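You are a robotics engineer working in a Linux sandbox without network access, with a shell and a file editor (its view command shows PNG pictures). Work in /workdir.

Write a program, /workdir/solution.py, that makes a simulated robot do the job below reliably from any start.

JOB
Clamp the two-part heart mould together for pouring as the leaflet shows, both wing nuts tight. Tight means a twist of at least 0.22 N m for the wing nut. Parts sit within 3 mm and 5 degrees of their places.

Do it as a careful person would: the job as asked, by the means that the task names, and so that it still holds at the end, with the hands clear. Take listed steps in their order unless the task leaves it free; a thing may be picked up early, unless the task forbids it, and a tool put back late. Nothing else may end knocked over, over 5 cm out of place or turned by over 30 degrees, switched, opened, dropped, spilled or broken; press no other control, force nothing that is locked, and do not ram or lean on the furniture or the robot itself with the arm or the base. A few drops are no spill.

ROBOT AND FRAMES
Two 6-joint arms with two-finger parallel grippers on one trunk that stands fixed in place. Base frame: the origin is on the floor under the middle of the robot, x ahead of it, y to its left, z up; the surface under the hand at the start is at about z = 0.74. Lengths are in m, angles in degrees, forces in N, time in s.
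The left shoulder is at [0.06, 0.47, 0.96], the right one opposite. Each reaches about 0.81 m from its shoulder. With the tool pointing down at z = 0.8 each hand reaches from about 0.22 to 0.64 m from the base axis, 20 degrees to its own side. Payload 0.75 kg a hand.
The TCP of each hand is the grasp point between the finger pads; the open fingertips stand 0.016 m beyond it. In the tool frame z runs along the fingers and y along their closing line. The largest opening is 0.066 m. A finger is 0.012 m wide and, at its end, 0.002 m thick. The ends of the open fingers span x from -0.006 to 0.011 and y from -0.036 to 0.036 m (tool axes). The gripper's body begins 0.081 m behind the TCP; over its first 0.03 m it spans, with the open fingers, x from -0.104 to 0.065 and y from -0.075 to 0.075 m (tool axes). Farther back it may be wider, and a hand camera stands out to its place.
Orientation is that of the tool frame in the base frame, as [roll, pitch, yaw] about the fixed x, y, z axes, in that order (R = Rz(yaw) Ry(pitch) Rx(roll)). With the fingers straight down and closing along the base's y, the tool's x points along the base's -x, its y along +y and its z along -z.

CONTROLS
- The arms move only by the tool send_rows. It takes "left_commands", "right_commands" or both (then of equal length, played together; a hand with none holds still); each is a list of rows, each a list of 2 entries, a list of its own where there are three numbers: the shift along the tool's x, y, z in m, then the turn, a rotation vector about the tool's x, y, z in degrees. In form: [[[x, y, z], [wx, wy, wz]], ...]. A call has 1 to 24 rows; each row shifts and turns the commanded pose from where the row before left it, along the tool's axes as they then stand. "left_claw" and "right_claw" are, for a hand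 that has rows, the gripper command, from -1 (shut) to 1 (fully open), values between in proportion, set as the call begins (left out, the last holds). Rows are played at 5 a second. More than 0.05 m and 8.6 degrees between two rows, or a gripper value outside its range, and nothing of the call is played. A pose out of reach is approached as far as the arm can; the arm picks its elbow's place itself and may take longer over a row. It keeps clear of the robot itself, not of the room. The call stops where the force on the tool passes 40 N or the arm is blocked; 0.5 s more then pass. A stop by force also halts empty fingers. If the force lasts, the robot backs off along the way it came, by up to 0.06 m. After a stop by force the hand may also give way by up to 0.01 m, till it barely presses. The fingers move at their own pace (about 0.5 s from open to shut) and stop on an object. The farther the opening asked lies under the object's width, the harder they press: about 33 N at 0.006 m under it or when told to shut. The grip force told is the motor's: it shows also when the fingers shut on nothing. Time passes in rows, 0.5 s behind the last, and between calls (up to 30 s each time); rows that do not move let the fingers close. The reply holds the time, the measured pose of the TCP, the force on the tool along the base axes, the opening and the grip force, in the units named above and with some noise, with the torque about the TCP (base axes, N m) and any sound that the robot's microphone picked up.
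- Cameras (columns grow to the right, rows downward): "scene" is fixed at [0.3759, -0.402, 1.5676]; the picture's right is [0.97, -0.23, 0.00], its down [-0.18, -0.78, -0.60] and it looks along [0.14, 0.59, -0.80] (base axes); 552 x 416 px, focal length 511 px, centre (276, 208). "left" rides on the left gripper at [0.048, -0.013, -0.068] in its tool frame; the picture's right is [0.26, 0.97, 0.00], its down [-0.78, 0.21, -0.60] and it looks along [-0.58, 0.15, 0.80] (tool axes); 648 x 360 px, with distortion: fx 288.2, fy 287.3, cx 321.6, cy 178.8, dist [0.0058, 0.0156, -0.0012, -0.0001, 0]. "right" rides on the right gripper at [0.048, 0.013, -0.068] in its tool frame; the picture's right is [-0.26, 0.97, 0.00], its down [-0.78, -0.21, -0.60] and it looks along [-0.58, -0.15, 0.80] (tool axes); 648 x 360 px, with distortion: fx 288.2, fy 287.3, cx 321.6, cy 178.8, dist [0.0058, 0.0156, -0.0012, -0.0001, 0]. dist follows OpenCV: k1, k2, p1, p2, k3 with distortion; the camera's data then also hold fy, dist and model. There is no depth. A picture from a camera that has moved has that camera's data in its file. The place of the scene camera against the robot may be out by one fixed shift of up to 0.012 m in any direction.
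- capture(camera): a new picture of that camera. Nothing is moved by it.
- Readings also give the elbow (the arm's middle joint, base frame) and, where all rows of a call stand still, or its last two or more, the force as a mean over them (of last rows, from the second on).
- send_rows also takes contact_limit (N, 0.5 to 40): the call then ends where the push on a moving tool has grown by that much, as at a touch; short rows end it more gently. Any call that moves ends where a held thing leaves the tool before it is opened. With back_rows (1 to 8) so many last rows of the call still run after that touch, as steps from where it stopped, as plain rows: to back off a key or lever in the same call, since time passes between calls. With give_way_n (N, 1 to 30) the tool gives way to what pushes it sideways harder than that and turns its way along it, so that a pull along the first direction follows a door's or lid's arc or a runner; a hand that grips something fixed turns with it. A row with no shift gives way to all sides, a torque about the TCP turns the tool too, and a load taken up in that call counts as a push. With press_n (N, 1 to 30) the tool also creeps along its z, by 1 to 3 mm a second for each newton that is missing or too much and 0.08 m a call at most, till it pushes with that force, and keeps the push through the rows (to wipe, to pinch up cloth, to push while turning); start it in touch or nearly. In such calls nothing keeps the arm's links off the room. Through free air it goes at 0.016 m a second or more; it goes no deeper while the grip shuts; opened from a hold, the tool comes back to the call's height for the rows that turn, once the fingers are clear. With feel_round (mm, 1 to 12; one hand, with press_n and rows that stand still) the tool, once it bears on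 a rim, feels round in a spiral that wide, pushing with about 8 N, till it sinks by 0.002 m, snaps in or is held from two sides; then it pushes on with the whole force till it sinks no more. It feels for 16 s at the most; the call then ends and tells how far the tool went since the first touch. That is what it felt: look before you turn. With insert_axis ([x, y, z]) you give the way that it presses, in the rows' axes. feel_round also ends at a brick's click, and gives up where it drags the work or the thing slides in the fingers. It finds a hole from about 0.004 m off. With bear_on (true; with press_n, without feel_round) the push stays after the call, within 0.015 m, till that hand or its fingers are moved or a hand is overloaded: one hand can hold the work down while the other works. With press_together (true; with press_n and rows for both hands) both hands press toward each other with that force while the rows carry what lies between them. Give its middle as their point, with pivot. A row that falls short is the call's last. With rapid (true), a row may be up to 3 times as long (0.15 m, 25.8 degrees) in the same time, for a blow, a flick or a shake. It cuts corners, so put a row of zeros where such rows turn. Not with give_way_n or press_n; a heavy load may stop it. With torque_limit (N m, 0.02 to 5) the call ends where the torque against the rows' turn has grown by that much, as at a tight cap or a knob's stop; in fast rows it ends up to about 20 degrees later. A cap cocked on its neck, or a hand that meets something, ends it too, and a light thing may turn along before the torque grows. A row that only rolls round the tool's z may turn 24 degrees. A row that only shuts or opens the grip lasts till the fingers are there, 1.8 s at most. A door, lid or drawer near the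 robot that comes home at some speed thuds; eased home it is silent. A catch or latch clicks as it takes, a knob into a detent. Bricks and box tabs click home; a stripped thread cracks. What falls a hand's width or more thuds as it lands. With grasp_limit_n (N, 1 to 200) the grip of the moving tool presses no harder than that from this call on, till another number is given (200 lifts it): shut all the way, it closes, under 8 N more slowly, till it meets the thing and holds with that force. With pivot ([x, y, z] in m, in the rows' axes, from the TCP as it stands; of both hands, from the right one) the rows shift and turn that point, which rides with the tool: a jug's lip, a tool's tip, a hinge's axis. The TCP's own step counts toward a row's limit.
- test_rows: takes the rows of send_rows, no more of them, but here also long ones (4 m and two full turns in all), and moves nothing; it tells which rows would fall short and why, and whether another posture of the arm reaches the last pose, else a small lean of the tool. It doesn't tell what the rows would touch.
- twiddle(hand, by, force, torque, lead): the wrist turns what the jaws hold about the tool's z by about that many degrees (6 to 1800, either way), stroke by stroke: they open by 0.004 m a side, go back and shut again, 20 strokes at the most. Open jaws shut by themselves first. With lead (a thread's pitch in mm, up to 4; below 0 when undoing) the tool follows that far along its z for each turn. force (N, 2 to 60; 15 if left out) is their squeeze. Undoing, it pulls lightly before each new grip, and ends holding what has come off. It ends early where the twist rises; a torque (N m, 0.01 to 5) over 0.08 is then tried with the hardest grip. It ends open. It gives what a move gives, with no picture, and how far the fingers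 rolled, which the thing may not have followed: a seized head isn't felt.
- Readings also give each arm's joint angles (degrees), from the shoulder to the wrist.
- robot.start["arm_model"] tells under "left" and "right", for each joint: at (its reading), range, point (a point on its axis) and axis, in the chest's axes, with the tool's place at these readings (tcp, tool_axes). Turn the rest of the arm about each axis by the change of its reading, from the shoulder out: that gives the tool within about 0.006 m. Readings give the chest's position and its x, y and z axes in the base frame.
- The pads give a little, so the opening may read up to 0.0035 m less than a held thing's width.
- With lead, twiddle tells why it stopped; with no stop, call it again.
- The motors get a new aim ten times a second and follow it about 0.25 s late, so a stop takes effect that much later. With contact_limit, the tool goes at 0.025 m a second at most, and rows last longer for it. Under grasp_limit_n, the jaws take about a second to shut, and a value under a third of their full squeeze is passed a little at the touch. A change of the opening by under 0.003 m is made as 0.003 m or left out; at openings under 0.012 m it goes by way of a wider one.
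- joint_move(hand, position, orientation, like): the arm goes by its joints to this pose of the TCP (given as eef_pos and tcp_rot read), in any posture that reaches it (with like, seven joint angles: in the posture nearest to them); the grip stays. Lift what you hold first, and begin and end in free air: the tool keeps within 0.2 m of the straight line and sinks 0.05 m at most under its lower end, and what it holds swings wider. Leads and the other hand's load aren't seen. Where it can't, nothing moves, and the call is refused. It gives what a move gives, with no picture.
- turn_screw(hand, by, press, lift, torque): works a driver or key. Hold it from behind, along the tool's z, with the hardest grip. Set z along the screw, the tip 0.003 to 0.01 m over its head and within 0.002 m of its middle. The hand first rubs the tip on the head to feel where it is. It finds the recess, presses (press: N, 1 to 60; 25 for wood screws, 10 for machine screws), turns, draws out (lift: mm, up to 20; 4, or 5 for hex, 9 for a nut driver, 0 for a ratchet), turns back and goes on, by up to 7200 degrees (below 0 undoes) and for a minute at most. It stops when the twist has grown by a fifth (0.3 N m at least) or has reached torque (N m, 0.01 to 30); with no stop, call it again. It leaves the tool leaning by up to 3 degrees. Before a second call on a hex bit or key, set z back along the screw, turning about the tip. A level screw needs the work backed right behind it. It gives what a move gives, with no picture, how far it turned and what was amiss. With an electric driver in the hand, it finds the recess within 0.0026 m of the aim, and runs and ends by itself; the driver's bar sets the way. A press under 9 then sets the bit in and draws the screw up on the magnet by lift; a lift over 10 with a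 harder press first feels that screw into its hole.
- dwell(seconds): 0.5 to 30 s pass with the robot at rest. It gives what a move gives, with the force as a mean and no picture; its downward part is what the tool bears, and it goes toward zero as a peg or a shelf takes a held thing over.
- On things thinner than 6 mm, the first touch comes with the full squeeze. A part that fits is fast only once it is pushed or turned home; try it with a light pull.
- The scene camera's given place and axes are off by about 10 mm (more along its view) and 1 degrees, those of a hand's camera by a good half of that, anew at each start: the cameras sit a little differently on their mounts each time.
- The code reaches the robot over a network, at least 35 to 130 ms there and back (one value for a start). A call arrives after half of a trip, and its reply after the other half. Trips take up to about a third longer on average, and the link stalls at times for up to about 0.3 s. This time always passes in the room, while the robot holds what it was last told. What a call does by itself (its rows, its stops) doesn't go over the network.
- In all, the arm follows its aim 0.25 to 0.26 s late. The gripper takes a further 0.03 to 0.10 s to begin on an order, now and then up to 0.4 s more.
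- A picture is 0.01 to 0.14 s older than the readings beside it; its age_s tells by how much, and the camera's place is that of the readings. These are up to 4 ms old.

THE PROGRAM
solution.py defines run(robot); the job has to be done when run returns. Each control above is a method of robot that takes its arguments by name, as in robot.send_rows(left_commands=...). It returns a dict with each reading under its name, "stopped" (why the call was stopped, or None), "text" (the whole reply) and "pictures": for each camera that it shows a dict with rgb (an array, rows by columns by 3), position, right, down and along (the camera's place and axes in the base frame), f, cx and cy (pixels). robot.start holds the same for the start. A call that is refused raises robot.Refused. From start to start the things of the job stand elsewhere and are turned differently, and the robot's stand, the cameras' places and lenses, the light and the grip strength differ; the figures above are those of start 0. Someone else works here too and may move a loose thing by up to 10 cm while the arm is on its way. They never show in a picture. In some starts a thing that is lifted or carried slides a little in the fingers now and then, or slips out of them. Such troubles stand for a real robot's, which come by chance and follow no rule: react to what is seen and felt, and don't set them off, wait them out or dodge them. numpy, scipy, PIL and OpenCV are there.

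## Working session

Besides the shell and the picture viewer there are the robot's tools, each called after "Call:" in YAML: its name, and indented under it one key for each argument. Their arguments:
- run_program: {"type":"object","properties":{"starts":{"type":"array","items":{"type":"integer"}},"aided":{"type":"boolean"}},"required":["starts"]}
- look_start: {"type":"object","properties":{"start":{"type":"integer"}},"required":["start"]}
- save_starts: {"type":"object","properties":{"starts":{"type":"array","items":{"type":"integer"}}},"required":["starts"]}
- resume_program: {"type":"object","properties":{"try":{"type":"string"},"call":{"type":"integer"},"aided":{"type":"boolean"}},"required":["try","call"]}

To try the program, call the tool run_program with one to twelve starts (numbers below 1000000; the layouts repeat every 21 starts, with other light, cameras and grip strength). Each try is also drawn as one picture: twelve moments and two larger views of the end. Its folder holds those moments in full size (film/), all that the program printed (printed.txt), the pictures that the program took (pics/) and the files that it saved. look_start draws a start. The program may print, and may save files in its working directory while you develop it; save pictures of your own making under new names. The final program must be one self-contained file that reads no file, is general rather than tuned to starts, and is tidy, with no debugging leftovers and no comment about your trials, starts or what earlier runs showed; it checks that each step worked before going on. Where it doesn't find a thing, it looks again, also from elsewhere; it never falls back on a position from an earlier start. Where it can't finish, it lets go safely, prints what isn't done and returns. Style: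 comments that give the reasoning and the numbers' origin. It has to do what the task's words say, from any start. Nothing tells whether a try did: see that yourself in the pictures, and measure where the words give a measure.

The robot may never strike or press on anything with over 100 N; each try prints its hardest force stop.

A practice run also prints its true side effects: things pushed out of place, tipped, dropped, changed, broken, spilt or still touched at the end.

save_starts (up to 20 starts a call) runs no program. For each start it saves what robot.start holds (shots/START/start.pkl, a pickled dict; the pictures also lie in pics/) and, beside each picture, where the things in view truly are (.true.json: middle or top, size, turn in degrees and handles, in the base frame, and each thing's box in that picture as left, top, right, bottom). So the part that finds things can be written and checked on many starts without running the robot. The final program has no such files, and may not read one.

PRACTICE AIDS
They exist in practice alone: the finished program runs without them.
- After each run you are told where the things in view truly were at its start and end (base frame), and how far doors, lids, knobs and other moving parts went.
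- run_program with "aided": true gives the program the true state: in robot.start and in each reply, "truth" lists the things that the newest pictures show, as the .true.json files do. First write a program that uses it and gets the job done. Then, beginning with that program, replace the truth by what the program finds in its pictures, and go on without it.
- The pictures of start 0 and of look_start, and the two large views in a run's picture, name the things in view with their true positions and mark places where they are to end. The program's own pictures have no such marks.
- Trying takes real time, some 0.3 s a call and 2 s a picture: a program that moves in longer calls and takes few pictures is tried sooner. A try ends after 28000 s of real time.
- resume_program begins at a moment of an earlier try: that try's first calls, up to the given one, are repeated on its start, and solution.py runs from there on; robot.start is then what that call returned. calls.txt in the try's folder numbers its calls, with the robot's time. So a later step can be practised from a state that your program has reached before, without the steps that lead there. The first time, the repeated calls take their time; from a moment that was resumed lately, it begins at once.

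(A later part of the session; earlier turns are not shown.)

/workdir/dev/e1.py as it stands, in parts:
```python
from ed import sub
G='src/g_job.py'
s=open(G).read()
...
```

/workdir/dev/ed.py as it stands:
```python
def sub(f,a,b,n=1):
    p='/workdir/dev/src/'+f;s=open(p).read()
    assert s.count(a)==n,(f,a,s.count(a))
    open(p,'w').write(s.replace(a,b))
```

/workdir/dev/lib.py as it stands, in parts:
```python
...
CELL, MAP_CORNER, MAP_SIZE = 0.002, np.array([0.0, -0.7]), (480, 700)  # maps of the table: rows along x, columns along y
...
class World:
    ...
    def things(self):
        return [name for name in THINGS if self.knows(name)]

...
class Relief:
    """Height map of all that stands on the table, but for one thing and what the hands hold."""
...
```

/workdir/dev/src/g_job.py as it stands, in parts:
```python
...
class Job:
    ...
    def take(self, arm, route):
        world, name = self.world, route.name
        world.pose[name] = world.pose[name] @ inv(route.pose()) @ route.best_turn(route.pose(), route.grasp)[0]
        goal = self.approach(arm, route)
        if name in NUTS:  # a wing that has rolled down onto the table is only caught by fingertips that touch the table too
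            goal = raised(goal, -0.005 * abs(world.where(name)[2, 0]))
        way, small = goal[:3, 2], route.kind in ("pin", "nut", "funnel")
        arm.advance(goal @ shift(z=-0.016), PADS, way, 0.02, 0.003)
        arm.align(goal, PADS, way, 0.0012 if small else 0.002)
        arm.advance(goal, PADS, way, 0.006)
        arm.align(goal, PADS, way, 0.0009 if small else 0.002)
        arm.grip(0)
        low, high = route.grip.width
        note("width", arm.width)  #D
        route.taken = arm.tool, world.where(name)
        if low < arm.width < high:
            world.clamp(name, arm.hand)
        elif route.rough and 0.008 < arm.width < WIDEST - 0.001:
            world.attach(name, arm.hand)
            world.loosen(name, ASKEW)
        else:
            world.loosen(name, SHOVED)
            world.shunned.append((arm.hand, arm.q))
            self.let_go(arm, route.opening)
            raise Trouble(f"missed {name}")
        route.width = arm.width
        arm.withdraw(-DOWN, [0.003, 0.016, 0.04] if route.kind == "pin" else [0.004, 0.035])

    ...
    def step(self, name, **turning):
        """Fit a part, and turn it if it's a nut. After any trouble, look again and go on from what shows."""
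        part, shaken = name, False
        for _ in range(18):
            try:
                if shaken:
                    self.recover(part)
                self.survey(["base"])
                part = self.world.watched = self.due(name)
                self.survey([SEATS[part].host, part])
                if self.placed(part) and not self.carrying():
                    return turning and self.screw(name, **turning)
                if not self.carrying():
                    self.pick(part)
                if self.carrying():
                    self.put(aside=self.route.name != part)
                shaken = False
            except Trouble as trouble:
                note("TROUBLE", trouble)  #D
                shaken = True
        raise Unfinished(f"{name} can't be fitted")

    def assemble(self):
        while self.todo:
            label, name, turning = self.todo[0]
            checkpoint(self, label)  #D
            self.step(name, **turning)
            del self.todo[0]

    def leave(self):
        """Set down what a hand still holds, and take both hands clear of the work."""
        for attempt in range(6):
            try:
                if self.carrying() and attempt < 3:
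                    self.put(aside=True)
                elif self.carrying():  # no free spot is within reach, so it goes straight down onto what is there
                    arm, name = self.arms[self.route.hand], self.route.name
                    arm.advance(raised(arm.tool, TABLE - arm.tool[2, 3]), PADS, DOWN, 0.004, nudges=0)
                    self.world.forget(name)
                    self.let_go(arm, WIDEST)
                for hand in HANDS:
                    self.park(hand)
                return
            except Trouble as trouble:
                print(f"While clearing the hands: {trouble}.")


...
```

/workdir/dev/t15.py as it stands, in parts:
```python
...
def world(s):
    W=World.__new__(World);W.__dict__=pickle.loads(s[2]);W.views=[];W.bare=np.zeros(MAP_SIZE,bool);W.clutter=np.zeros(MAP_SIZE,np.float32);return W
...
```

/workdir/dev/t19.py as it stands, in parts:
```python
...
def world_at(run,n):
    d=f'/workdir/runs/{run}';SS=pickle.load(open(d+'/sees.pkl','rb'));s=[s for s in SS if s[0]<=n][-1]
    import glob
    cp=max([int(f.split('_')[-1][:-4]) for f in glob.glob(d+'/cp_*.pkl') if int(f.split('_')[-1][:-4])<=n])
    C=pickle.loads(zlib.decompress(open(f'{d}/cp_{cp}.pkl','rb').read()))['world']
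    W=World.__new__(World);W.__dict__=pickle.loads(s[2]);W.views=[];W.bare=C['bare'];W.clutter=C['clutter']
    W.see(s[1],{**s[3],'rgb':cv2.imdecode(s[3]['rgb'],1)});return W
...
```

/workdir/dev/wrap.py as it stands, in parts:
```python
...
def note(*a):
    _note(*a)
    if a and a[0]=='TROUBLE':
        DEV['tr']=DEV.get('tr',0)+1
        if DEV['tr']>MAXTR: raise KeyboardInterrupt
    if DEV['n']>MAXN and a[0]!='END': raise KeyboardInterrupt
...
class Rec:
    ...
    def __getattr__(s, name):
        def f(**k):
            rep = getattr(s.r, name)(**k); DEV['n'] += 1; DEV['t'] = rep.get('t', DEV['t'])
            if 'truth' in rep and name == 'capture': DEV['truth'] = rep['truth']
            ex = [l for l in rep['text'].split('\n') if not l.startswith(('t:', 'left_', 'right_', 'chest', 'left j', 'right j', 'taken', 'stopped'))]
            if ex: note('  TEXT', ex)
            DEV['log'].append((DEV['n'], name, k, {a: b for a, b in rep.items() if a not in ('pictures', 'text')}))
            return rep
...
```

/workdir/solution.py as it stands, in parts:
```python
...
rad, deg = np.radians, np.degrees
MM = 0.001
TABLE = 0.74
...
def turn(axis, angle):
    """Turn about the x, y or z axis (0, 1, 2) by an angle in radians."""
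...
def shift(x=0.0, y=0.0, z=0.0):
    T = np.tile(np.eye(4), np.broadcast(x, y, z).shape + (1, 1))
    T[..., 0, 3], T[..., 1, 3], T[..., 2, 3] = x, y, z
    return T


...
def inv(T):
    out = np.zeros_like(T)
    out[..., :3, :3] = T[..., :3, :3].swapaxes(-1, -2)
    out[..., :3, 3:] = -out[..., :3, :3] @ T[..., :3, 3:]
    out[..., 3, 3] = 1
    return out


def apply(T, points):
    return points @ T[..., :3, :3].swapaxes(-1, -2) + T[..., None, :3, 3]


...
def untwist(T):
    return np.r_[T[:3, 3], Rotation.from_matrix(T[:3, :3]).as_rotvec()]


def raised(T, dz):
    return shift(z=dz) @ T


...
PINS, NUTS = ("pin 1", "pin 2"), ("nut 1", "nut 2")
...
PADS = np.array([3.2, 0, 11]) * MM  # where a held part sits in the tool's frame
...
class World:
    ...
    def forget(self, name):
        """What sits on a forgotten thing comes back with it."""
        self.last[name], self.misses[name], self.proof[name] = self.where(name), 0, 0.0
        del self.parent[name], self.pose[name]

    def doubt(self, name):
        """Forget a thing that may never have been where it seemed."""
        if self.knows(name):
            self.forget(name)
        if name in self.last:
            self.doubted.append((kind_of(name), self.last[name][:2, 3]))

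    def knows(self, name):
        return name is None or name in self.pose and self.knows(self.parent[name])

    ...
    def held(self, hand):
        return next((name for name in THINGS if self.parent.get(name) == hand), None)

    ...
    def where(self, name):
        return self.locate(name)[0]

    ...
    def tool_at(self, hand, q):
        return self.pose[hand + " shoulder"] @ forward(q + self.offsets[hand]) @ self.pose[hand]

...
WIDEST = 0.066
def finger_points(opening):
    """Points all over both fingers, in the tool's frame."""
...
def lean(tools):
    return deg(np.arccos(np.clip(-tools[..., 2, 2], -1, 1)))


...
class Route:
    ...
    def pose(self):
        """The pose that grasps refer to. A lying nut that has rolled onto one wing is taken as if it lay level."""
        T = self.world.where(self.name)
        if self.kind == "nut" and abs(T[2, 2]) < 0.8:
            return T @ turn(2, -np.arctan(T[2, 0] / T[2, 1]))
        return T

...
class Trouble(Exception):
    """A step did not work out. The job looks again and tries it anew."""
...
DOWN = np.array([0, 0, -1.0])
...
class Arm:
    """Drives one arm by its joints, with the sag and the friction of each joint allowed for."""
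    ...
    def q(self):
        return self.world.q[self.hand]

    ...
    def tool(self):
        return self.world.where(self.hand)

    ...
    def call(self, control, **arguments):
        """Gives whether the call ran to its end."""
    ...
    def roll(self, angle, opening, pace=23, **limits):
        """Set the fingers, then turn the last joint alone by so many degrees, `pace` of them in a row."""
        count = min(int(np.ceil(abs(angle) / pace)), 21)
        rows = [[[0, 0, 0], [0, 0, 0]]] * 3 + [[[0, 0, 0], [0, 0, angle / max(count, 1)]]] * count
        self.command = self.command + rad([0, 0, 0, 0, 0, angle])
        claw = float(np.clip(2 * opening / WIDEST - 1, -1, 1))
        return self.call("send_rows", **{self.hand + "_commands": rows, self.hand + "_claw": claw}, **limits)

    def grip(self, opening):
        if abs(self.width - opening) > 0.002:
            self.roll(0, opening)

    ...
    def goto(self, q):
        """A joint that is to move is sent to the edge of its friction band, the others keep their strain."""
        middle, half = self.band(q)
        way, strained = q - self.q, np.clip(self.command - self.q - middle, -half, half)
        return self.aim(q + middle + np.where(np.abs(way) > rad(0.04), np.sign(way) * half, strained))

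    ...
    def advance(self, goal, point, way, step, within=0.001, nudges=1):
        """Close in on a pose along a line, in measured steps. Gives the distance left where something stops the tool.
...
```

```bash
cd /workdir/dev; cp -r src src_048; cat > /tmp/e.py <<'EOF'
from ed import sub
sub('g_job.py','''        if name in NUTS:  # a wing that has rolled down onto the table is only caught by fingertips that touch the table too
            goal = raised(goal, -0.005 * abs(world.where(name)[2, 0]))
''','''        roll = untwist(inv(route.pose()) @ world.where(name))[5]
        if abs(roll) > rad(10) and not route.rough:
            # Level fingers would pass over the tip of a wing that has rolled down onto the table. So they follow
            # half of the nut's roll, and the lower one sets its corner on the table, 4 mm from that tip.
            arm.grip(0.047)
            goal = route.pose() @ shift(z=-3.5 * MM * (lean(route.grasp) < 90)) @ turn(2, roll / 2) @ route.grasp
            goal = raised(goal, TABLE - 0.75 * MM - apply(goal, finger_points(0.047))[:, 2].min())
            note("rolled", round(deg(roll)))  #D
''')
sub('g_job.py','''        part, shaken = name, False
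''','''        part, shaken, troubles = name, False, 0
''')
sub('g_job.py','''                note("TROUBLE", trouble)  #D
                shaken = True
''','''                note("TROUBLE", trouble)  #D
                shaken, troubles = True, troubles + 1
                if troubles % 4 == 0 and self.world.knows(part) and self.world.parent[part] is None:
                    self.world.forget(part)  # it may lie in another way that looks much the same, so it is sought afresh
''')
sub('g_job.py','''                    arm.advance(raised(arm.tool, TABLE - arm.tool[2, 3]), PADS, DOWN, 0.004, nudges=0)
                    self.world.forget(name)
''','''                    with contextlib.suppress(Trouble):
                        arm.advance(raised(arm.tool, TABLE - arm.tool[2, 3]), PADS, DOWN, 0.004, nudges=0)
                    self.world.doubt(name)
''')
EOF
PYTHONPATH=. python /tmp/e.py
sed -i "s/'taken', 'stopped'))/'taken', 'stopped', 'stops so far'))/" wrap.py
cat > x_drop.py <<'EOF'

_travel = Arm.travel
def travel(arm, goal):
    name = arm.world.held(arm.hand)
    if name and name in DEV['plan']:
        mode = DEV['plan'].pop(name); goto = arm.goto; legs = []
        arm.goto = legs.append; _travel(arm, goal); del arm.goto
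        pts = [arm.q] + legs; L = np.cumsum([0] + [np.linalg.norm((arm.world.tool_at(arm.hand, a) - arm.world.tool_at(arm.hand, b))[:3, 3]) for a, b in zip(pts, pts[1:])])
        s = mode * L[-1]
        for k in range(1, len(pts)):
            if L[k] <= s: arm.goto(pts[k])
            else:
                arm.goto(pts[k - 1] + (pts[k] - pts[k - 1]) * (s - L[k - 1]) / (L[k] - L[k - 1])); break
        note("DROP", name, round(mode, 2), arm.world.where(name)[:3, 3].round(3) * 1000)
        arm.roll(0, min(arm.width + 0.01, WIDEST)); arm.call("dwell", seconds=0.5); arm.roll(0, 0)
        raise Trouble("the held thing left the tool (test)")
    _travel(arm, goal)
Arm.travel = travel
def MAIN(job):
    rng = np.random.default_rng(int(abs(job.arms['left'].q[0]) * 1e6))
    names = ["pink", "pin 1", "pin 2", "blue", "bar", "nut 1", "nut 2", "funnel"]; p = np.array([1, .7, .7, 1.5, 2, 1, 1, 1.5])
    DEV['plan'] = {str(n): rng.uniform(0.05, 1.0) for n in rng.choice(names, 3, False, p / p.sum())}; note("PLAN", DEV['plan'])
    try: job.assemble()
    except Unfinished as e: note('UNFINISHED', e); print('UNFINISHED', e)
    job.leave()
EOF
./mk.py extra=x_drop.py tr=16 n=1300; python -m py_compile /workdir/solution.py && echo ok
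```

```text
ok
```

Call:
run_program:
  starts: [242,243,244,245,246,247,248,249,250,251,252,253]
  aided: true

```text
start 242: the program ran to its end; ended at 1214 s after 983 calls; force stops 0; side effects: none; picture: runs/049_start242/film.png
truly, at the start (base frame, m): clamp base middle [0.355, -0.049, 0.774], turned -2.0 degrees; pink mould half middle [0.386, 0.21, 0.75], turned -65.0 degrees; core pin middle [0.555, -0.234, 0.765], turned -108.0 degrees; core pin middle [0.542, -0.272, 0.765], turned -108.0 degrees; blue mould half middle [0.582, 0.161, 0.749], turned -79.0 degrees; clamp bar middle [0.64, -0.088, 0.756], turned -60.0 degrees; pouring funnel middle [0.519, -0.097, 0.765], turned 137.0 degrees; wing nut middle [0.451, -0.277, 0.748], turned -62.0 degrees; wing nut middle [0.68, -0.271, 0.748], turned 127.0 degrees; parts block middle [0.541, -0.277, 0.75], turned -108.0 degrees
truly, at the end (base frame, m): clamp base middle [0.354, -0.051, 0.774], turned -4.0 degrees; clamp bar middle [0.354, -0.051, 0.794], turned 176.0 degrees; wing nut middle [0.432, -0.057, 0.808], turned 105.0 degrees; cottage roof slab middle [0.514, 0.463, 0.754], turned -90.0 degrees; cottage roof slab middle [0.514, 0.383, 0.754], turned 90.0 degrees; cottage ridge beam middle [0.514, 0.311, 0.746], turned -90.0 degrees; cottage base middle [0.519, 0.598, 0.752], turned -90.0 degrees; parts block middle [0.54, -0.277, 0.75], turned -108.0 degrees
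UNFINISHED can't find funnel

start 243: the program ran to its end; ended at 363 s after 317 calls; force stops 0; side effects: none; picture: runs/049_start243/film.png
truly, at the start (base frame, m): clamp base middle [0.444, 0.001, 0.774], turned -10.0 degrees; pink mould half middle [0.416, 0.188, 0.75], turned 6.0 degrees; core pin middle [0.528, -0.299, 0.765], turned -89.0 degrees; core pin middle [0.529, -0.339, 0.765], turned -89.0 degrees; blue mould half middle [0.582, 0.202, 0.749], turned 55.0 degrees; clamp bar middle [0.623, -0.04, 0.756], turned -89.0 degrees; pouring funnel middle [0.423, -0.135, 0.765], turned -25.0 degrees; wing nut middle [0.28, -0.255, 0.748], turned -139.0 degrees; wing nut middle [0.558, -0.146, 0.748], turned 2.0 degrees; parts block middle [0.529, -0.344, 0.75], turned -89.0 degrees
truly, at the end (base frame, m): clamp base middle [0.444, 0.001, 0.774], turned -10.0 degrees; pink mould half middle [0.445, 0.001, 0.762], turned 170.0 degrees; core pin middle [0.537, -0.266, 0.743], turned -89.0 degrees; blue mould half middle [0.582, 0.202, 0.749], turned 55.0 degrees; clamp bar middle [0.623, -0.04, 0.756], turned -89.0 degrees; pouring funnel middle [0.423, -0.135, 0.765], turned -25.0 degrees; wing nut middle [0.28, -0.255, 0.748], turned -139.0 degrees; wing nut middle [0.558, -0.146, 0.748], turned 2.0 degrees; parts block middle [0.526, -0.345, 0.75], turned -89.0 degrees; clamp bar rest middle [0.623, -0.04, 0.746], turned -89.0 degrees; cottage ridge beam middle [0.514, 0.31, 0.746], turned -90.0 degrees; heart mould leaflet middle [0.791, -0.04, 0.873], turned -89.0 degrees

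start 244: the program ran to its end; ended at 1012 s after 871 calls; force stops 0; side effects: none; picture: runs/049_start244/film.png
truly, at the start (base frame, m): clamp base middle [0.514, 0.022, 0.774], turned -102.0 degrees; pink mould half middle [0.45, 0.191, 0.75], turned 10.0 degrees; core pin middle [0.529, -0.233, 0.765], turned -87.0 degrees; core pin middle [0.531, -0.273, 0.765], turned -87.0 degrees; blue mould half middle [0.596, 0.22, 0.749], turned 99.0 degrees; clamp bar middle [0.647, -0.066, 0.756], turned -75.0 degrees; pouring funnel middle [0.365, -0.132, 0.765], turned 170.0 degrees; wing nut middle [0.599, -0.305, 0.748], turned -99.0 degrees; wing nut middle [0.451, -0.209, 0.748], turned 173.0 degrees; parts block middle [0.531, -0.278, 0.75], turned -87.0 degrees; cottage ridge beam middle [0.514, 0.36, 0.746], turned -90.0 degrees; clamp bar rest middle [0.647, -0.066, 0.746], turned -75.0 degrees; cottage roof slab middle [0.514, 0.433, 0.754], turned 90.0 degrees
truly, at the end (base frame, m): clamp base middle [0.514, 0.022, 0.774], turned -102.0 degrees; pink mould half middle [0.514, 0.022, 0.762], turned 78.0 degrees; blue mould half middle [0.491, 0.073, 0.779], turned 109.0 degrees; clamp bar middle [0.647, -0.066, 0.756], turned -75.0 degrees; pouring funnel middle [0.365, -0.132, 0.765], turned 170.0 degrees; wing nut middle [0.599, -0.305, 0.748], turned -99.0 degrees; wing nut middle [0.451, -0.209, 0.748], turned 173.0 degrees; parts block middle [0.53, -0.277, 0.75], turned -86.0 degrees; clamp bar rest middle [0.647, -0.066, 0.746], turned -75.0 degrees; cottage roof slab middle [0.514, 0.433, 0.754], turned 90.0 degrees; cottage ridge beam middle [0.514, 0.36, 0.746], turned -90.0 degrees; cottage roof slab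 middle [0.514, 0.512, 0.754], turned -90.0 degrees; heart mould leaflet middle [0.822, -0.03, 0.873], turned -93.0 degrees; cottage base middle [0.519, 0.647, 0.752], turned -90.0 degrees

start 245: the program ran to its end; ended at 1014 s after 866 calls; force stops 0; side effects: none; picture: runs/049_start245/film.png
truly, at the start (base frame, m): clamp base middle [0.429, 0.015, 0.774], turned 142.0 degrees; pink mould half middle [0.439, 0.228, 0.75], turned 42.0 degrees; core pin middle [0.633, -0.181, 0.765], turned -95.0 degrees; core pin middle [0.629, -0.22, 0.765], turned -95.0 degrees; blue mould half middle [0.598, 0.239, 0.749], turned 85.0 degrees; clamp bar middle [0.618, 0.02, 0.756], turned -69.0 degrees; pouring funnel middle [0.452, -0.275, 0.765], turned 13.0 degrees; wing nut middle [0.526, -0.221, 0.748], turned 55.0 degrees; wing nut middle [0.408, -0.173, 0.748], turned 25.0 degrees; cottage ridge beam middle [0.514, 0.36, 0.746], turned -90.0 degrees; clamp bar rest middle [0.618, 0.02, 0.746], turned -69.0 degrees; cottage roof slab middle [0.514, 0.433, 0.754], turned 90.0 degrees; parts block middle [0.629, -0.225, 0.75], turned -95.0 degrees; cottage roof heart middle [0.649, 0.372, 0.764], turned -90.0 degrees; cottage roof slab middle [0.514, 0.512, 0.754], turned -90.0 degrees; cottage chimney middle [0.649, 0.447, 0.756], turned -90.0 degrees
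truly, at the end (base frame, m): clamp base middle [0.429, 0.012, 0.774], turned 140.0 degrees; pink mould half middle [0.429, 0.011, 0.762], turned -40.0 degrees; blue mould half middle [0.429, 0.011, 0.781], turned 139.0 degrees; clamp bar middle [0.428, 0.013, 0.794], turned -40.0 degrees; pouring funnel middle [0.429, 0.012, 0.805], turned -174.0 degrees; wing nut middle [0.37, 0.063, 0.808], turned -138.0 degrees; wing nut middle [0.489, -0.038, 0.808], turned 130.0 degrees; cottage roof slab middle [0.514, 0.433, 0.754], turned 90.0 degrees; cottage roof slab middle [0.514, 0.512, 0.754], turned -90.0 degrees; cottage ridge beam middle [0.514, 0.36, 0.746], turned -90.0 degrees; cottage base middle [0.519, 0.647, 0.752], turned -90.0 degrees

start 246: the program ran to its end; ended at 1074 s after 858 calls; force stops 0; side effects: none; picture: runs/049_start246/film.png
truly, at the start (base frame, m): clamp base middle [0.363, -0.055, 0.774], turned -49.0 degrees; pink mould half middle [0.449, 0.139, 0.75], turned 90.0 degrees; core pin middle [0.634, -0.218, 0.765], turned -88.0 degrees; core pin middle [0.635, -0.258, 0.765], turned -88.0 degrees; blue mould half middle [0.579, 0.089, 0.749], turned -156.0 degrees; clamp bar middle [0.604, -0.076, 0.756], turned -87.0 degrees; pouring funnel middle [0.345, -0.281, 0.765], turned -82.0 degrees; wing nut middle [0.501, -0.177, 0.748], turned -9.0 degrees; wing nut middle [0.599, -0.395, 0.748], turned 91.0 degrees; clamp bar rest middle [0.604, -0.076, 0.746], turned -87.0 degrees; cottage ridge beam middle [0.514, 0.31, 0.746], turned -90.0 degrees; parts block middle [0.635, -0.263, 0.75], turned -88.0 degrees
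truly, at the end (base frame, m): clamp base middle [0.361, -0.056, 0.774], turned -48.0 degrees; pink mould half middle [0.361, -0.056, 0.762], turned -48.0 degrees; core pin middle [0.382, -0.079, 0.772], turned -76.0 degrees; core pin middle [0.341, -0.032, 0.772], turned -68.0 degrees; blue mould half middle [0.361, -0.055, 0.781], turned 132.0 degrees; clamp bar middle [0.362, -0.056, 0.794], turned 132.0 degrees; pouring funnel middle [0.361, -0.055, 0.805], turned 122.0 degrees; wing nut middle [0.413, -0.115, 0.808], turned -59.0 degrees; wing nut middle [0.31, 0.002, 0.808], turned -49.0 degrees

start 247: the program ran to its end; ended at 1271 s after 1067 calls; force stops 0; side effects: none; picture: runs/049_start247/film.png
truly, at the start (base frame, m): clamp base middle [0.431, -0.054, 0.774], turned 174.0 degrees; pink mould half middle [0.325, 0.266, 0.75], turned -2.0 degrees; core pin middle [0.532, -0.174, 0.765], turned -89.0 degrees; core pin middle [0.533, -0.214, 0.765], turned -89.0 degrees; blue mould half middle [0.558, 0.266, 0.749], turned -139.0 degrees; clamp bar middle [0.624, 0.011, 0.756], turned -79.0 degrees; pouring funnel middle [0.56, -0.353, 0.765], turned 66.0 degrees; wing nut middle [0.627, -0.181, 0.748], turned 127.0 degrees; wing nut middle [0.727, -0.239, 0.748], turned -56.0 degrees; clamp bar rest middle [0.624, 0.011, 0.746], turned -79.0 degrees; parts block middle [0.533, -0.219, 0.75], turned -89.0 degrees; cottage ridge beam middle [0.514, 0.361, 0.746], turned -90.0 degrees
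truly, at the end (base frame, m): clamp base middle [0.431, -0.055, 0.774], turned 174.0 degrees; pink mould half middle [0.431, -0.055, 0.762], turned -5.0 degrees; blue mould half middle [0.432, -0.053, 0.781], turned -5.0 degrees; clamp bar middle [0.432, -0.054, 0.794], turned 174.0 degrees; wing nut middle [0.509, -0.062, 0.808], turned 154.0 degrees; cottage roof slab middle [0.514, 0.433, 0.754], turned 90.0 degrees; cottage ridge beam middle [0.514, 0.361, 0.746], turned -90.0 degrees; cottage roof slab middle [0.514, 0.513, 0.754], turned -90.0 degrees; parts block middle [0.533, -0.218, 0.75], turned -90.0 degrees

start 248: the program ran to its end; ended at 1266 s after 1058 calls; force stops 0; side effects: none; picture: runs/049_start248/film.png
truly, at the start (base frame, m): clamp base middle [0.444, -0.038, 0.774], turned 107.0 degrees; pink mould half middle [0.428, 0.147, 0.75], turned 28.0 degrees; core pin middle [0.689, -0.201, 0.765], turned -86.0 degrees; core pin middle [0.691, -0.241, 0.765], turned -86.0 degrees; blue mould half middle [0.68, 0.208, 0.749], turned 59.0 degrees; clamp bar middle [0.652, -0.054, 0.756], turned -74.0 degrees; pouring funnel middle [0.489, -0.223, 0.765], turned -154.0 degrees; wing nut middle [0.415, -0.376, 0.748], turned 61.0 degrees; wing nut middle [0.41, -0.271, 0.748], turned 93.0 degrees; cottage ridge beam middle [0.564, 0.36, 0.746], turned -90.0 degrees; clamp bar rest middle [0.652, -0.054, 0.746], turned -74.0 degrees
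truly, at the end (base frame, m): clamp base middle [0.445, -0.038, 0.774], turned 107.0 degrees; pink mould half middle [0.445, -0.038, 0.762], turned 107.0 degrees; blue mould half middle [0.445, -0.038, 0.781], turned -74.0 degrees; clamp bar middle [0.445, -0.037, 0.794], turned -73.0 degrees; pouring funnel middle [0.445, -0.038, 0.805], turned -54.0 degrees; wing nut middle [0.467, -0.113, 0.808], turned 167.0 degrees; wing nut middle [0.422, 0.036, 0.808], turned 104.0 degrees; cottage roof slab middle [0.564, 0.433, 0.754], turned 90.0 degrees; cottage ridge beam middle [0.564, 0.36, 0.746], turned -90.0 degrees; cottage roof slab middle [0.564, 0.512, 0.754], turned -90.0 degrees

start 249: the program ran to its end; ended at 1506 s after 1303 calls; force stops 0; side effects: none; picture: runs/049_start249/film.png
truly, at the start (base frame, m): clamp base middle [0.371, 0.219, 0.774], turned -163.0 degrees; pink mould half middle [0.416, 0.407, 0.75], turned -137.0 degrees; core pin middle [0.592, -0.046, 0.765], turned -82.0 degrees; core pin middle [0.597, -0.085, 0.765], turned -82.0 degrees; blue mould half middle [0.658, 0.381, 0.749], turned 11.0 degrees; clamp bar middle [0.541, 0.187, 0.756], turned -86.0 degrees; pouring funnel middle [0.462, -0.154, 0.765], turned 116.0 degrees; wing nut middle [0.367, -0.062, 0.748], turned -170.0 degrees; wing nut middle [0.478, 0.112, 0.748], turned 98.0 degrees; clamp bar rest middle [0.541, 0.187, 0.746], turned -86.0 degrees; cottage ridge beam middle [0.514, 0.51, 0.746], turned -90.0 degrees; parts block middle [0.598, -0.09, 0.75], turned -82.0 degrees; cottage roof slab middle [0.514, 0.583, 0.754], turned 90.0 degrees; cottage roof heart middle [0.649, 0.522, 0.764], turned -90.0 degrees; cottage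 roof slab middle [0.514, 0.662, 0.754], turned -90.0 degrees
truly, at the end (base frame, m): clamp base middle [0.371, 0.219, 0.774], turned -163.0 degrees; pink mould half middle [0.372, 0.219, 0.762], turned -163.0 degrees; blue mould half middle [0.372, 0.219, 0.781], turned -163.0 degrees; clamp bar middle [0.371, 0.22, 0.794], turned 17.0 degrees; pouring funnel middle [0.509, -0.072, 0.756], turned 134.0 degrees; wing nut middle [0.505, 0.177, 0.748], turned 8.0 degrees; wing nut middle [0.478, 0.112, 0.748], turned 98.0 degrees; cottage ridge beam middle [0.514, 0.51, 0.746], turned -90.0 degrees; cottage roof slab middle [0.514, 0.583, 0.754], turned 90.0 degrees; cottage roof slab middle [0.514, 0.662, 0.754], turned -90.0 degrees; parts block middle [0.598, -0.09, 0.75], turned -82.0 degrees

start 250: the program ran to its end; ended at 903 s after 785 calls; force stops 0; side effects: none; picture: runs/049_start250/film.png
truly, at the start (base frame, m): clamp base middle [0.363, -0.12, 0.774], turned 32.0 degrees; pink mould half middle [0.316, 0.07, 0.75], turned 165.0 degrees; core pin middle [0.616, -0.215, 0.765], turned -90.0 degrees; core pin middle [0.617, -0.255, 0.765], turned -90.0 degrees; blue mould half middle [0.492, 0.172, 0.749], turned 163.0 degrees; clamp bar middle [0.626, -0.009, 0.756], turned -97.0 degrees; pouring funnel middle [0.322, -0.256, 0.765], turned 6.0 degrees; wing nut middle [0.45, -0.365, 0.748], turned 49.0 degrees; wing nut middle [0.526, -0.276, 0.748], turned 176.0 degrees; parts block middle [0.617, -0.26, 0.75], turned -90.0 degrees; clamp bar rest middle [0.626, -0.009, 0.746], turned -97.0 degrees; cottage ridge beam middle [0.514, 0.31, 0.746], turned -90.0 degrees
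truly, at the end (base frame, m): clamp base middle [0.363, -0.121, 0.774], turned 31.0 degrees; pink mould half middle [0.364, -0.121, 0.762], turned -149.0 degrees; core pin middle [0.337, -0.136, 0.772], turned 83.0 degrees; core pin middle [0.39, -0.105, 0.772], turned -57.0 degrees; blue mould half middle [0.364, -0.122, 0.781], turned -149.0 degrees; clamp bar middle [0.363, -0.122, 0.794], turned 31.0 degrees; pouring funnel middle [0.364, -0.122, 0.805], turned -107.0 degrees; wing nut middle [0.296, -0.161, 0.808], turned -50.0 degrees; wing nut middle [0.43, -0.081, 0.808], turned 163.0 degrees

start 251: the program ran to its end; ended at 1365 s after 1103 calls; force stops 0; side effects: none; picture: runs/049_start251/film.png
truly, at the start (base frame, m): clamp base middle [0.418, 0.067, 0.774], turned 60.0 degrees; pink mould half middle [0.418, 0.302, 0.75], turned -68.0 degrees; core pin middle [0.551, -0.105, 0.765], turned -97.0 degrees; core pin middle [0.547, -0.145, 0.765], turned -97.0 degrees; blue mould half middle [0.579, 0.308, 0.749], turned 138.0 degrees; clamp bar middle [0.595, 0.101, 0.756], turned -108.0 degrees; pouring funnel middle [0.744, -0.299, 0.765], turned -36.0 degrees; wing nut middle [0.547, -0.263, 0.748], turned -151.0 degrees; wing nut middle [0.41, -0.088, 0.748], turned -124.0 degrees; clamp bar rest middle [0.595, 0.101, 0.746], turned -108.0 degrees; parts block middle [0.546, -0.15, 0.75], turned -97.0 degrees; cottage ridge beam middle [0.514, 0.41, 0.746], turned -90.0 degrees
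truly, at the end (base frame, m): clamp base middle [0.416, 0.068, 0.774], turned 59.0 degrees; pink mould half middle [0.416, 0.067, 0.762], turned -121.0 degrees; blue mould half middle [0.417, 0.068, 0.781], turned 59.0 degrees; clamp bar middle [0.416, 0.068, 0.794], turned -121.0 degrees; pouring funnel middle [0.756, -0.223, 0.756], turned -21.0 degrees; wing nut middle [0.457, 0.135, 0.808], turned -174.0 degrees; wing nut middle [0.376, 0.001, 0.808], turned 178.0 degrees; parts block middle [0.545, -0.151, 0.75], turned -96.0 degrees; heart mould leaflet middle [0.806, 0.035, 0.873], turned -90.0 degrees; clamp bar rest middle [0.595, 0.1, 0.746], turned -109.0 degrees; cottage ridge beam middle [0.514, 0.41, 0.746], turned -90.0 degrees; cottage roof slab middle [0.514, 0.483, 0.754], turned 90.0 degrees; cottage roof slab middle [0.514, 0.562, 0.754], turned -90.0 degrees

start 252: the program ran to its end; ended at 486 s after 484 calls; force stops 1, the hardest at 40 N; side effects: none; picture: runs/049_start252/film.png
truly, at the start (base frame, m): clamp base middle [0.487, 0.135, 0.774], turned -87.0 degrees; pink mould half middle [0.378, 0.087, 0.75], turned 82.0 degrees; core pin middle [0.553, -0.101, 0.765], turned -107.0 degrees; core pin middle [0.541, -0.139, 0.765], turned -107.0 degrees; blue mould half middle [0.559, 0.323, 0.749], turned 8.0 degrees; clamp bar middle [0.589, 0.068, 0.756], turned -93.0 degrees; pouring funnel middle [0.425, -0.075, 0.765], turned 125.0 degrees; wing nut middle [0.352, -0.028, 0.748], turned -154.0 degrees; wing nut middle [0.645, -0.176, 0.748], turned 172.0 degrees; parts block middle [0.54, -0.144, 0.75], turned -107.0 degrees; clamp bar rest middle [0.589, 0.068, 0.746], turned -93.0 degrees
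truly, at the end (base frame, m): clamp base middle [0.483, 0.138, 0.774], turned -87.0 degrees; pink mould half middle [0.482, 0.139, 0.762], turned 93.0 degrees; blue mould half middle [0.336, 0.344, 0.768], turned 27.0 degrees; clamp bar middle [0.594, 0.056, 0.756], turned -102.0 degrees; pouring funnel middle [0.425, -0.075, 0.765], turned 125.0 degrees; wing nut middle [0.645, -0.176, 0.748], turned 172.0 degrees; cottage ridge beam middle [0.514, 0.51, 0.746], turned -90.0 degrees; cottage roof slab middle [0.514, 0.583, 0.754], turned 90.0 degrees
UNFINISHED can't find blue

start 253: the program ran to its end; ended at 1029 s after 798 calls; force stops 0; side effects: none; picture: runs/049_start253/film.png
truly, at the start (base frame, m): clamp base middle [0.341, 0.02, 0.774], turned 141.0 degrees; pink mould half middle [0.339, 0.224, 0.75], turned 92.0 degrees; core pin middle [0.559, -0.171, 0.765], turned -126.0 degrees; core pin middle [0.536, -0.204, 0.765], turned -126.0 degrees; blue mould half middle [0.567, 0.227, 0.749], turned -99.0 degrees; clamp bar middle [0.617, -0.018, 0.756], turned -66.0 degrees; pouring funnel middle [0.512, -0.371, 0.765], turned 27.0 degrees; wing nut middle [0.522, 0.123, 0.748], turned 12.0 degrees; wing nut middle [0.298, -0.332, 0.748], turned 161.0 degrees; parts block middle [0.533, -0.208, 0.75], turned -126.0 degrees; clamp bar rest middle [0.617, -0.018, 0.746], turned -66.0 degrees; cottage ridge beam middle [0.514, 0.36, 0.746], turned -90.0 degrees
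truly, at the end (base frame, m): clamp base middle [0.342, 0.021, 0.774], turned 138.0 degrees; pink mould half middle [0.342, 0.021, 0.762], turned -42.0 degrees; blue mould half middle [0.342, 0.021, 0.781], turned -42.0 degrees; clamp bar middle [0.341, 0.022, 0.794], turned -42.0 degrees; pouring funnel middle [0.342, 0.022, 0.805], turned 75.0 degrees; wing nut middle [0.284, 0.074, 0.808], turned -15.0 degrees; wing nut middle [0.4, -0.031, 0.808], turned 108.0 degrees; cottage roof slab middle [0.514, 0.433, 0.754], turned 90.0 degrees; cottage ridge beam middle [0.514, 0.36, 0.746], turned -90.0 degrees; parts block middle [0.532, -0.209, 0.75], turned -126.0 degrees
```

```bash
cd /workdir/dev; for s in 242 243 244 245 246 247 248 249 250 251 252 253; do echo "== $s"; grep -E "DROP|TROUBLE|UNFIN|END|Trace" ../runs/049_start$s/out.txt | sed 's/TROUBLE//; s/; the commanded.*//; s/stopped ([a-z]* hand): the held thing left the tool/LEFT/' | tr -s ' ' | cut -c1-70 | tr '\n' ';'; echo; done
```

```text
== 242
 39 DROP pink 0.58 [392. 57. 800.]; 42 pink slipped out; 295 DROP bar 0.84 [ 393. -233. 788.]; 298 bar slipped out; 505 nut 2 does not show; 512 nut 2 is not where it was; 826 DROP funnel 0.76 [381. -57. 849.]; 829 funnel slipped out; 981 UNFINISHED can't find funnel; 982 END t=1213.5 real=2495;
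== 243
 82 DROP pin 1 0.27 [ 532. -267. 805.]; 85 pin 1 slipped out; 106 pin 1 has moved; 117 pin 1 is out of reach; 131 pin 1 does not show; 144 pin 1 is not where it was; 162 pin 1 does not show; 181 pin 1 does not show; 191 pin 1 is out of reach; 211 pin 1 does not show; 218 pin 1 is not where it was; 236 pin 1 has moved; 249 pin 1 is not where it was; 264 pin 1 does not show; 271 pin 1 is not where it was; 292 pin 1 does not show; 299 pin 1 is not where it was; 317 pin 1 has moved; 317 END t=362.7 real=593;
== 244
 26 pink does not show; 152 DROP pin 2 0.99 [521. 59. 796.]; 155 pin 2 slipped out; 201 pin 2 does not go in; 248 DROP blue 0.53 [489. 80. 833.]; 251 blue slipped out; 284 blue has moved; 397 pin 2 does not show; 412 pin 2 does not show; 455 pin 2 is out of reach; 560 pin 2 does not show; 574 pin 2 is not where it was; 587 pin 2 does not show; 695 pin 2 does not show; 706 pin 2 is out of reach; 747 pin 2 is out of reach; 788 pin 2 is out of reach; 829 pin 2 is out of reach; 870 pin 2 is out of reach; 870 END t=1011.8 real=1701;
== 245
 173 DROP blue 0.45 [527. 110. 817.]; 176 blue slipped out; 244 DROP bar 0.06 [641. 5. 818.]; 247 bar slipped out; 535 nut 2 slipped out; 793 DROP funnel 0.13 [ 459. -235. 786.]; 796 funnel slipped out; 864 END t=1014.0 real=2259;
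== 246
 39 DROP pink 0.37 [433. 59. 787.]; 42 pink slipped out; 61 pink does not show; 67 pink is not where it was; 326 DROP bar 0.68 [ 411. -344. 857.]; 329 bar slipped out; 445 DROP nut 1 0.17 [ 473. -176. 779.]; 448 nut 1 slipped out; 858 END t=1073.8 real=2373;
== 247
 122 DROP pin 1 0.26 [ 512. -142. 788.]; 125 pin 1 slipped out; 137 pin 1 does not show; 148 pin 1 is not where it was; 167 pin 1 has moved; 184 pin 1 does not show; 204 pin 1 has moved; 545 nut 1 slipped out; 716 DROP nut 2 0.78 [ 447. -337. 821.]; 719 nut 2 slipped out; 755 DROP funnel 0.68 [ 555. -393. 773.]; 758 funnel slipped out; 981 funnel does not show; 987 funnel is not where it was;1067 END t=1271.3 real=2719;
== 248
 234 DROP blue 0.37 [557. 47. 837.]; 237 blue slipped out; 266 blue does not show; 283 blue does not show; 297 blue does not show; 314 blue does not show; 328 blue does not show; 342 blue does not show; 466 missed bar; 495 missed bar; 507 bar is not where it was; 758 DROP nut 2 0.66 [397. -1. 832.]; 761 nut 2 slipped out; 966 DROP funnel 0.36 [ 494. -176. 840.]; 969 funnel slipped out;1053 END t=1265.7 real=2596;
== 249
 286 DROP bar 0.61 [421. 204. 848.]; 289 bar slipped out; 428 DROP nut 1 0.5 [462. 214. 827.]; 431 nut 1 slipped out; 562 nut 1 is out of reach; 571 nut 1 is out of reach; 700 nut 1 is out of reach; 829 nut 1 is out of reach; 958 nut 1 is out of reach;1087 nut 1 is out of reach;1216 nut 1 is out of reach;1225 nut 1 is out of reach;1303 END t=1505.7 real=2560;
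== 250
 191 blue does not show; 218 DROP blue 0.13 [523. 181. 776.]; 221 blue slipped out; 330 DROP bar 0.92 [ 399. -342. 823.]; 333 bar slipped out; 408 DROP nut 1 0.78 [ 431. -354. 788.]; 411 nut 1 slipped out; 541 nut 2 slipped out; 783 END t=902.8 real=2085;
== 251
 128 DROP pin 2 0.59 [494. 5. 788.]; 131 pin 2 slipped out; 182 pin 2 does not go in; 201 pin 2 does not go in; 299 DROP blue 0.86 [432. 71. 860.]; 302 blue slipped out; 413 blue has shifted in the fingers; 594 DROP nut 1 0.4 [ 404. -188. 781.]; 597 nut 1 slipped out; 994 funnel does not show;1000 funnel is not where it was;1012 funnel is out of reach;1023 funnel is out of reach;1034 funnel is out of reach;1045 funnel is out of reach;1056 funnel is out of reach;1067 funnel is out of reach;1078 funnel is out of reach;1089 funnel is out of reach;1100 funnel is out of reach;1100 END t=1364.4 real=2949;
== 252
 237 DROP blue 0.54 [525. 188. 859.]; 240 blue slipped out; 268 missed blue; 308 stopped (left hand): the force on the tool passed its limit at 40; 313 blue has shifted in the fingers; 481 UNFINISHED can't find blue; 482 END t=485.8 real=990;
== 253
 215 bar slipped out; 250 bar slipped out; 329 DROP nut 1 0.19 [ 298. -345. 786.]; 332 nut 1 slipped out; 477 DROP nut 2 0.47 [489. 137. 783.]; 480 nut 2 slipped out; 798 END t=1028.5 real=2313;
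```

```bash
cd /workdir/dev; cat f.sh t19.py; sed -n '/DROP nut 1/,/^ 571/p' ../runs/049_start249/out.txt | grep -v -E "travel" | cut -c1-200 | awk 'NR<14 || /route|found|TROUBLE|drag/' | head -40
```

```text
#!/bin/bash
awk -v a=$2 -v b=$3 '$1>=a&&$1<=b' /workdir/runs/$1/out.txt | grep -v -E "travel|  align" | cut -c1-${4:-170}
# world state of an upside-down nut: what does the planner do
import pickle,zlib,numpy as np,sys,time
from lib import *
np.set_printoptions(precision=2,suppress=True,linewidth=200)
def world_at(run,n):
    d=f'/workdir/runs/{run}';SS=pickle.load(open(d+'/sees.pkl','rb'));s=[s for s in SS if s[0]<=n][-1]
    import glob
    cp=max([int(f.split('_')[-1][:-4]) for f in glob.glob(d+'/cp_*.pkl') if int(f.split('_')[-1][:-4])<=n])
    C=pickle.loads(zlib.decompress(open(f'{d}/cp_{cp}.pkl','rb').read()))['world']
    W=World.__new__(World);W.__dict__=pickle.loads(s[2]);W.views=[];W.bare=C['bare'];W.clutter=C['clutter']
    W.see(s[1],{**s[3],'rgb':cv2.imdecode(s[3]['rgb'],1)});return W
if __name__=='__main__':
    W=world_at('044_start89',491);pickle.dump({k:v for k,v in W.__dict__.items() if k!='picture'},open('/tmp/w89.pkl','wb'))
    print(W.where('nut 1'))
    t=time.time();R=Route(W,'nut 1',W.where('base')@SEATS['nut 1'].pose);print(R.cost,R.rough,R.hand,time.time()-t)
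    for spots,put,get,onward in R.stops:
        over = MM - min(0, apply(put @ R.grip.symmetries @ R.grasp, finger_points(R.opening))[..., 2].min(1).max())
        c=R.costs(raised(put,over),spots,R.grasp[None],[R.hand],R.opening)[:,0]
        print(deg(np.arccos(put[2,2])).round(),over,c.min(),onward.min(),(c+onward).min(), lean(put@R.grip.symmetries@R.grasp))
 428 DROP nut 1 0.5 [462. 214. 827.]
 431 TROUBLE nut 1 slipped out
 439   see l base:0.86/164[-2.2  3.4 -0.1 -0.1  0.1] pink!:0.00/71
 442   see l base:0.84/102[-2.2  3.5 -0.1 -0.1  0.1] pink!:0.00/54 blue:0.78/93 bar:0.78/135 nut 2:0.92/59
 446   see r base:0.66/53[-2.2  3.5 -0.1 -0.1  0.1] pink!:0.06/20 blue:0.92/41 bar:0.99/27 block:0.99/97 funnel:0.95/126 nut 2:0.88/26
 449   see r bar!:0.07/52 block:0.98/148 funnel:0.92/124
 452   see r block:0.99/86 funnel:0.95/132 nut 2:0.91/51
 456   see l base:0.77/119[-2.3  3.4 -0.1 -0.1  0.1] pink:0.80/55 blue:0.60/101 bar:0.78/138 block:0.98/59 funnel:0.95/30 nut 2:0.93/34
 459   see l base:0.82/145[-2.3  3.4 -0.1 -0.1  0.1] pink!:0.01/40 blue:0.83/101 bar:0.90/154 block:0.97/132 nut 2:0.87/43
 462   see l base:0.94/183[-2.2  3.4 -0.1 -0.2  0.1] pink!:0.07/44 blue!:0.43/123 bar:0.70/213 block:0.91/20 nut 2:0.94/46
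 466   see r block:0.98/220 nut 2:0.95/36
 469   see r block:0.99/76 funnel:0.91/165 nut 2:0.90/36
 472   see r base:0.88/39[-2.2  3.4 -0.1 -0.2  0.1]
 529   found funnel 0.71 [ 0.52 -0.05  0.74]
 562   found nut 1 0.93 [0.5  0.19 0.75]
 562 route nut 1 left inf False [ 0.  3. 26.] 0.0
 562 TROUBLE nut 1 is out of reach
 571   found nut 1 0.82 [0.5  0.19 0.75]
```

View /workdir/runs/049_start249/film.png

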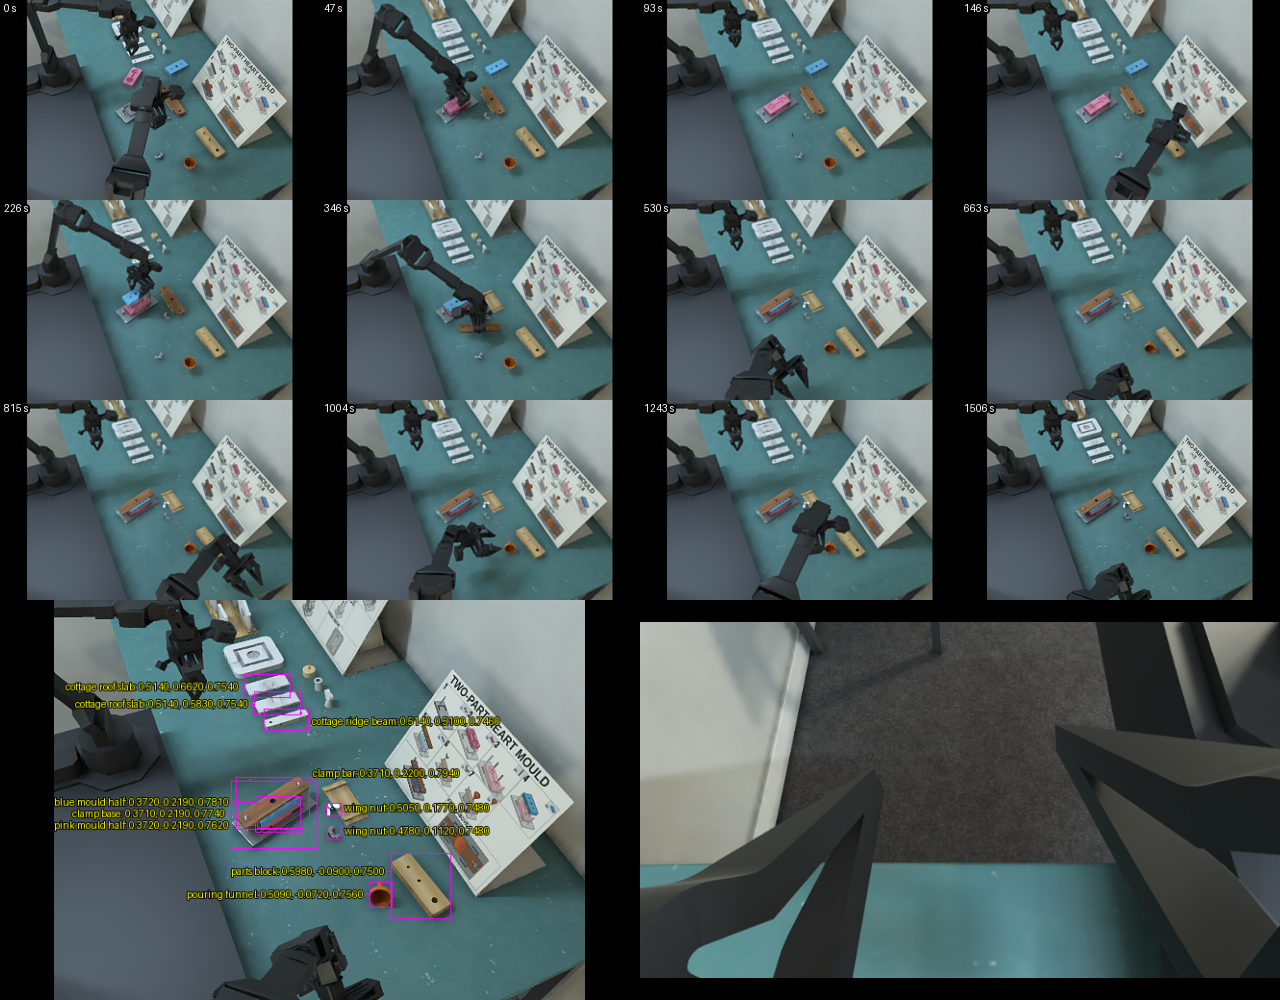

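```bash
cd /workdir/dev; export OMP_NUM_THREADS=1; cat > t40.py <<'EOF'
from t19 import *
run,n,name=sys.argv[1],int(sys.argv[2]),sys.argv[3]
W=world_at(run,n)
print(W.things(), W.doubted)
for m in W.things(): print(m, W.parent[m], W.where(m)[:3,3].round(3), W.where(m)[2,:3])
R=Relief(W,name)
c=W.where(name)[:2,3] if W.knows(name) else W.last[name][:2,3]
i,j=((c-MAP_CORNER)/CELL).astype(int)
def img(H): 
    a=H[max(i-60,0):i+60,j-60:j+60]; return cv2.resize(cv2.applyColorMap(np.clip(a/0.08*255,0,255).astype(np.uint8),cv2.COLORMAP_JET),None,fx=4,fy=4,interpolation=0)[::-1,::-1]
cv2.imwrite('/workdir/view/a.png',np.hstack([img(W.clutter),img(R.near-TABLE),img(Relief(W).near-TABLE)]))
EOF
python t40.py 049_start249 562 "nut 1"; grep -n '"rest"' src/*.py | cut -c1-220
```

```text
['base', 'pink', 'blue', 'bar', 'block', 'funnel', 'pin 1', 'pin 2', 'nut 1', 'nut 2', 'rest'] []
base None [0.37 0.22 0.74] [ 0. -0.  1.]
pink base [0.37 0.22 0.75] [0. 0. 1.]
blue pink [0.37 0.22 0.77] [-0.  0.  1.]
bar base [0.37 0.22 0.79] [-0. -0.  1.]
block None [ 0.6  -0.09  0.74] [ 0. -0.  1.]
funnel None [ 0.52 -0.05  0.74] [-0.    0.91  0.42]
pin 1 pink [0.34 0.21 0.76] [-0.    0.01  1.  ]
pin 2 pink [0.4  0.23 0.76] [-0.01  0.01  1.  ]
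nut 1 None [0.5  0.19 0.75] [0.31 0.95 0.02]
nut 2 None [0.47 0.11 0.75] [0. 1. 0.]
rest None [0.54 0.19 0.74] [-0.  0.  1.]
src/b_models.py:92:    "rest": Shape(None, [(slab(130, 60, 1, 0, 12), None)], middle=6),
src/d_world.py:50:THINGS = ("base", "pink", "blue", "bar", "block", "funnel") + PINS + NUTS + ("rest",)
src/d_world.py:490:            self.put("rest", name, shift(z=-12 * MM), spread(0.1, 0.1))
src/d_world.py:491:            self.attach("rest", None)
```

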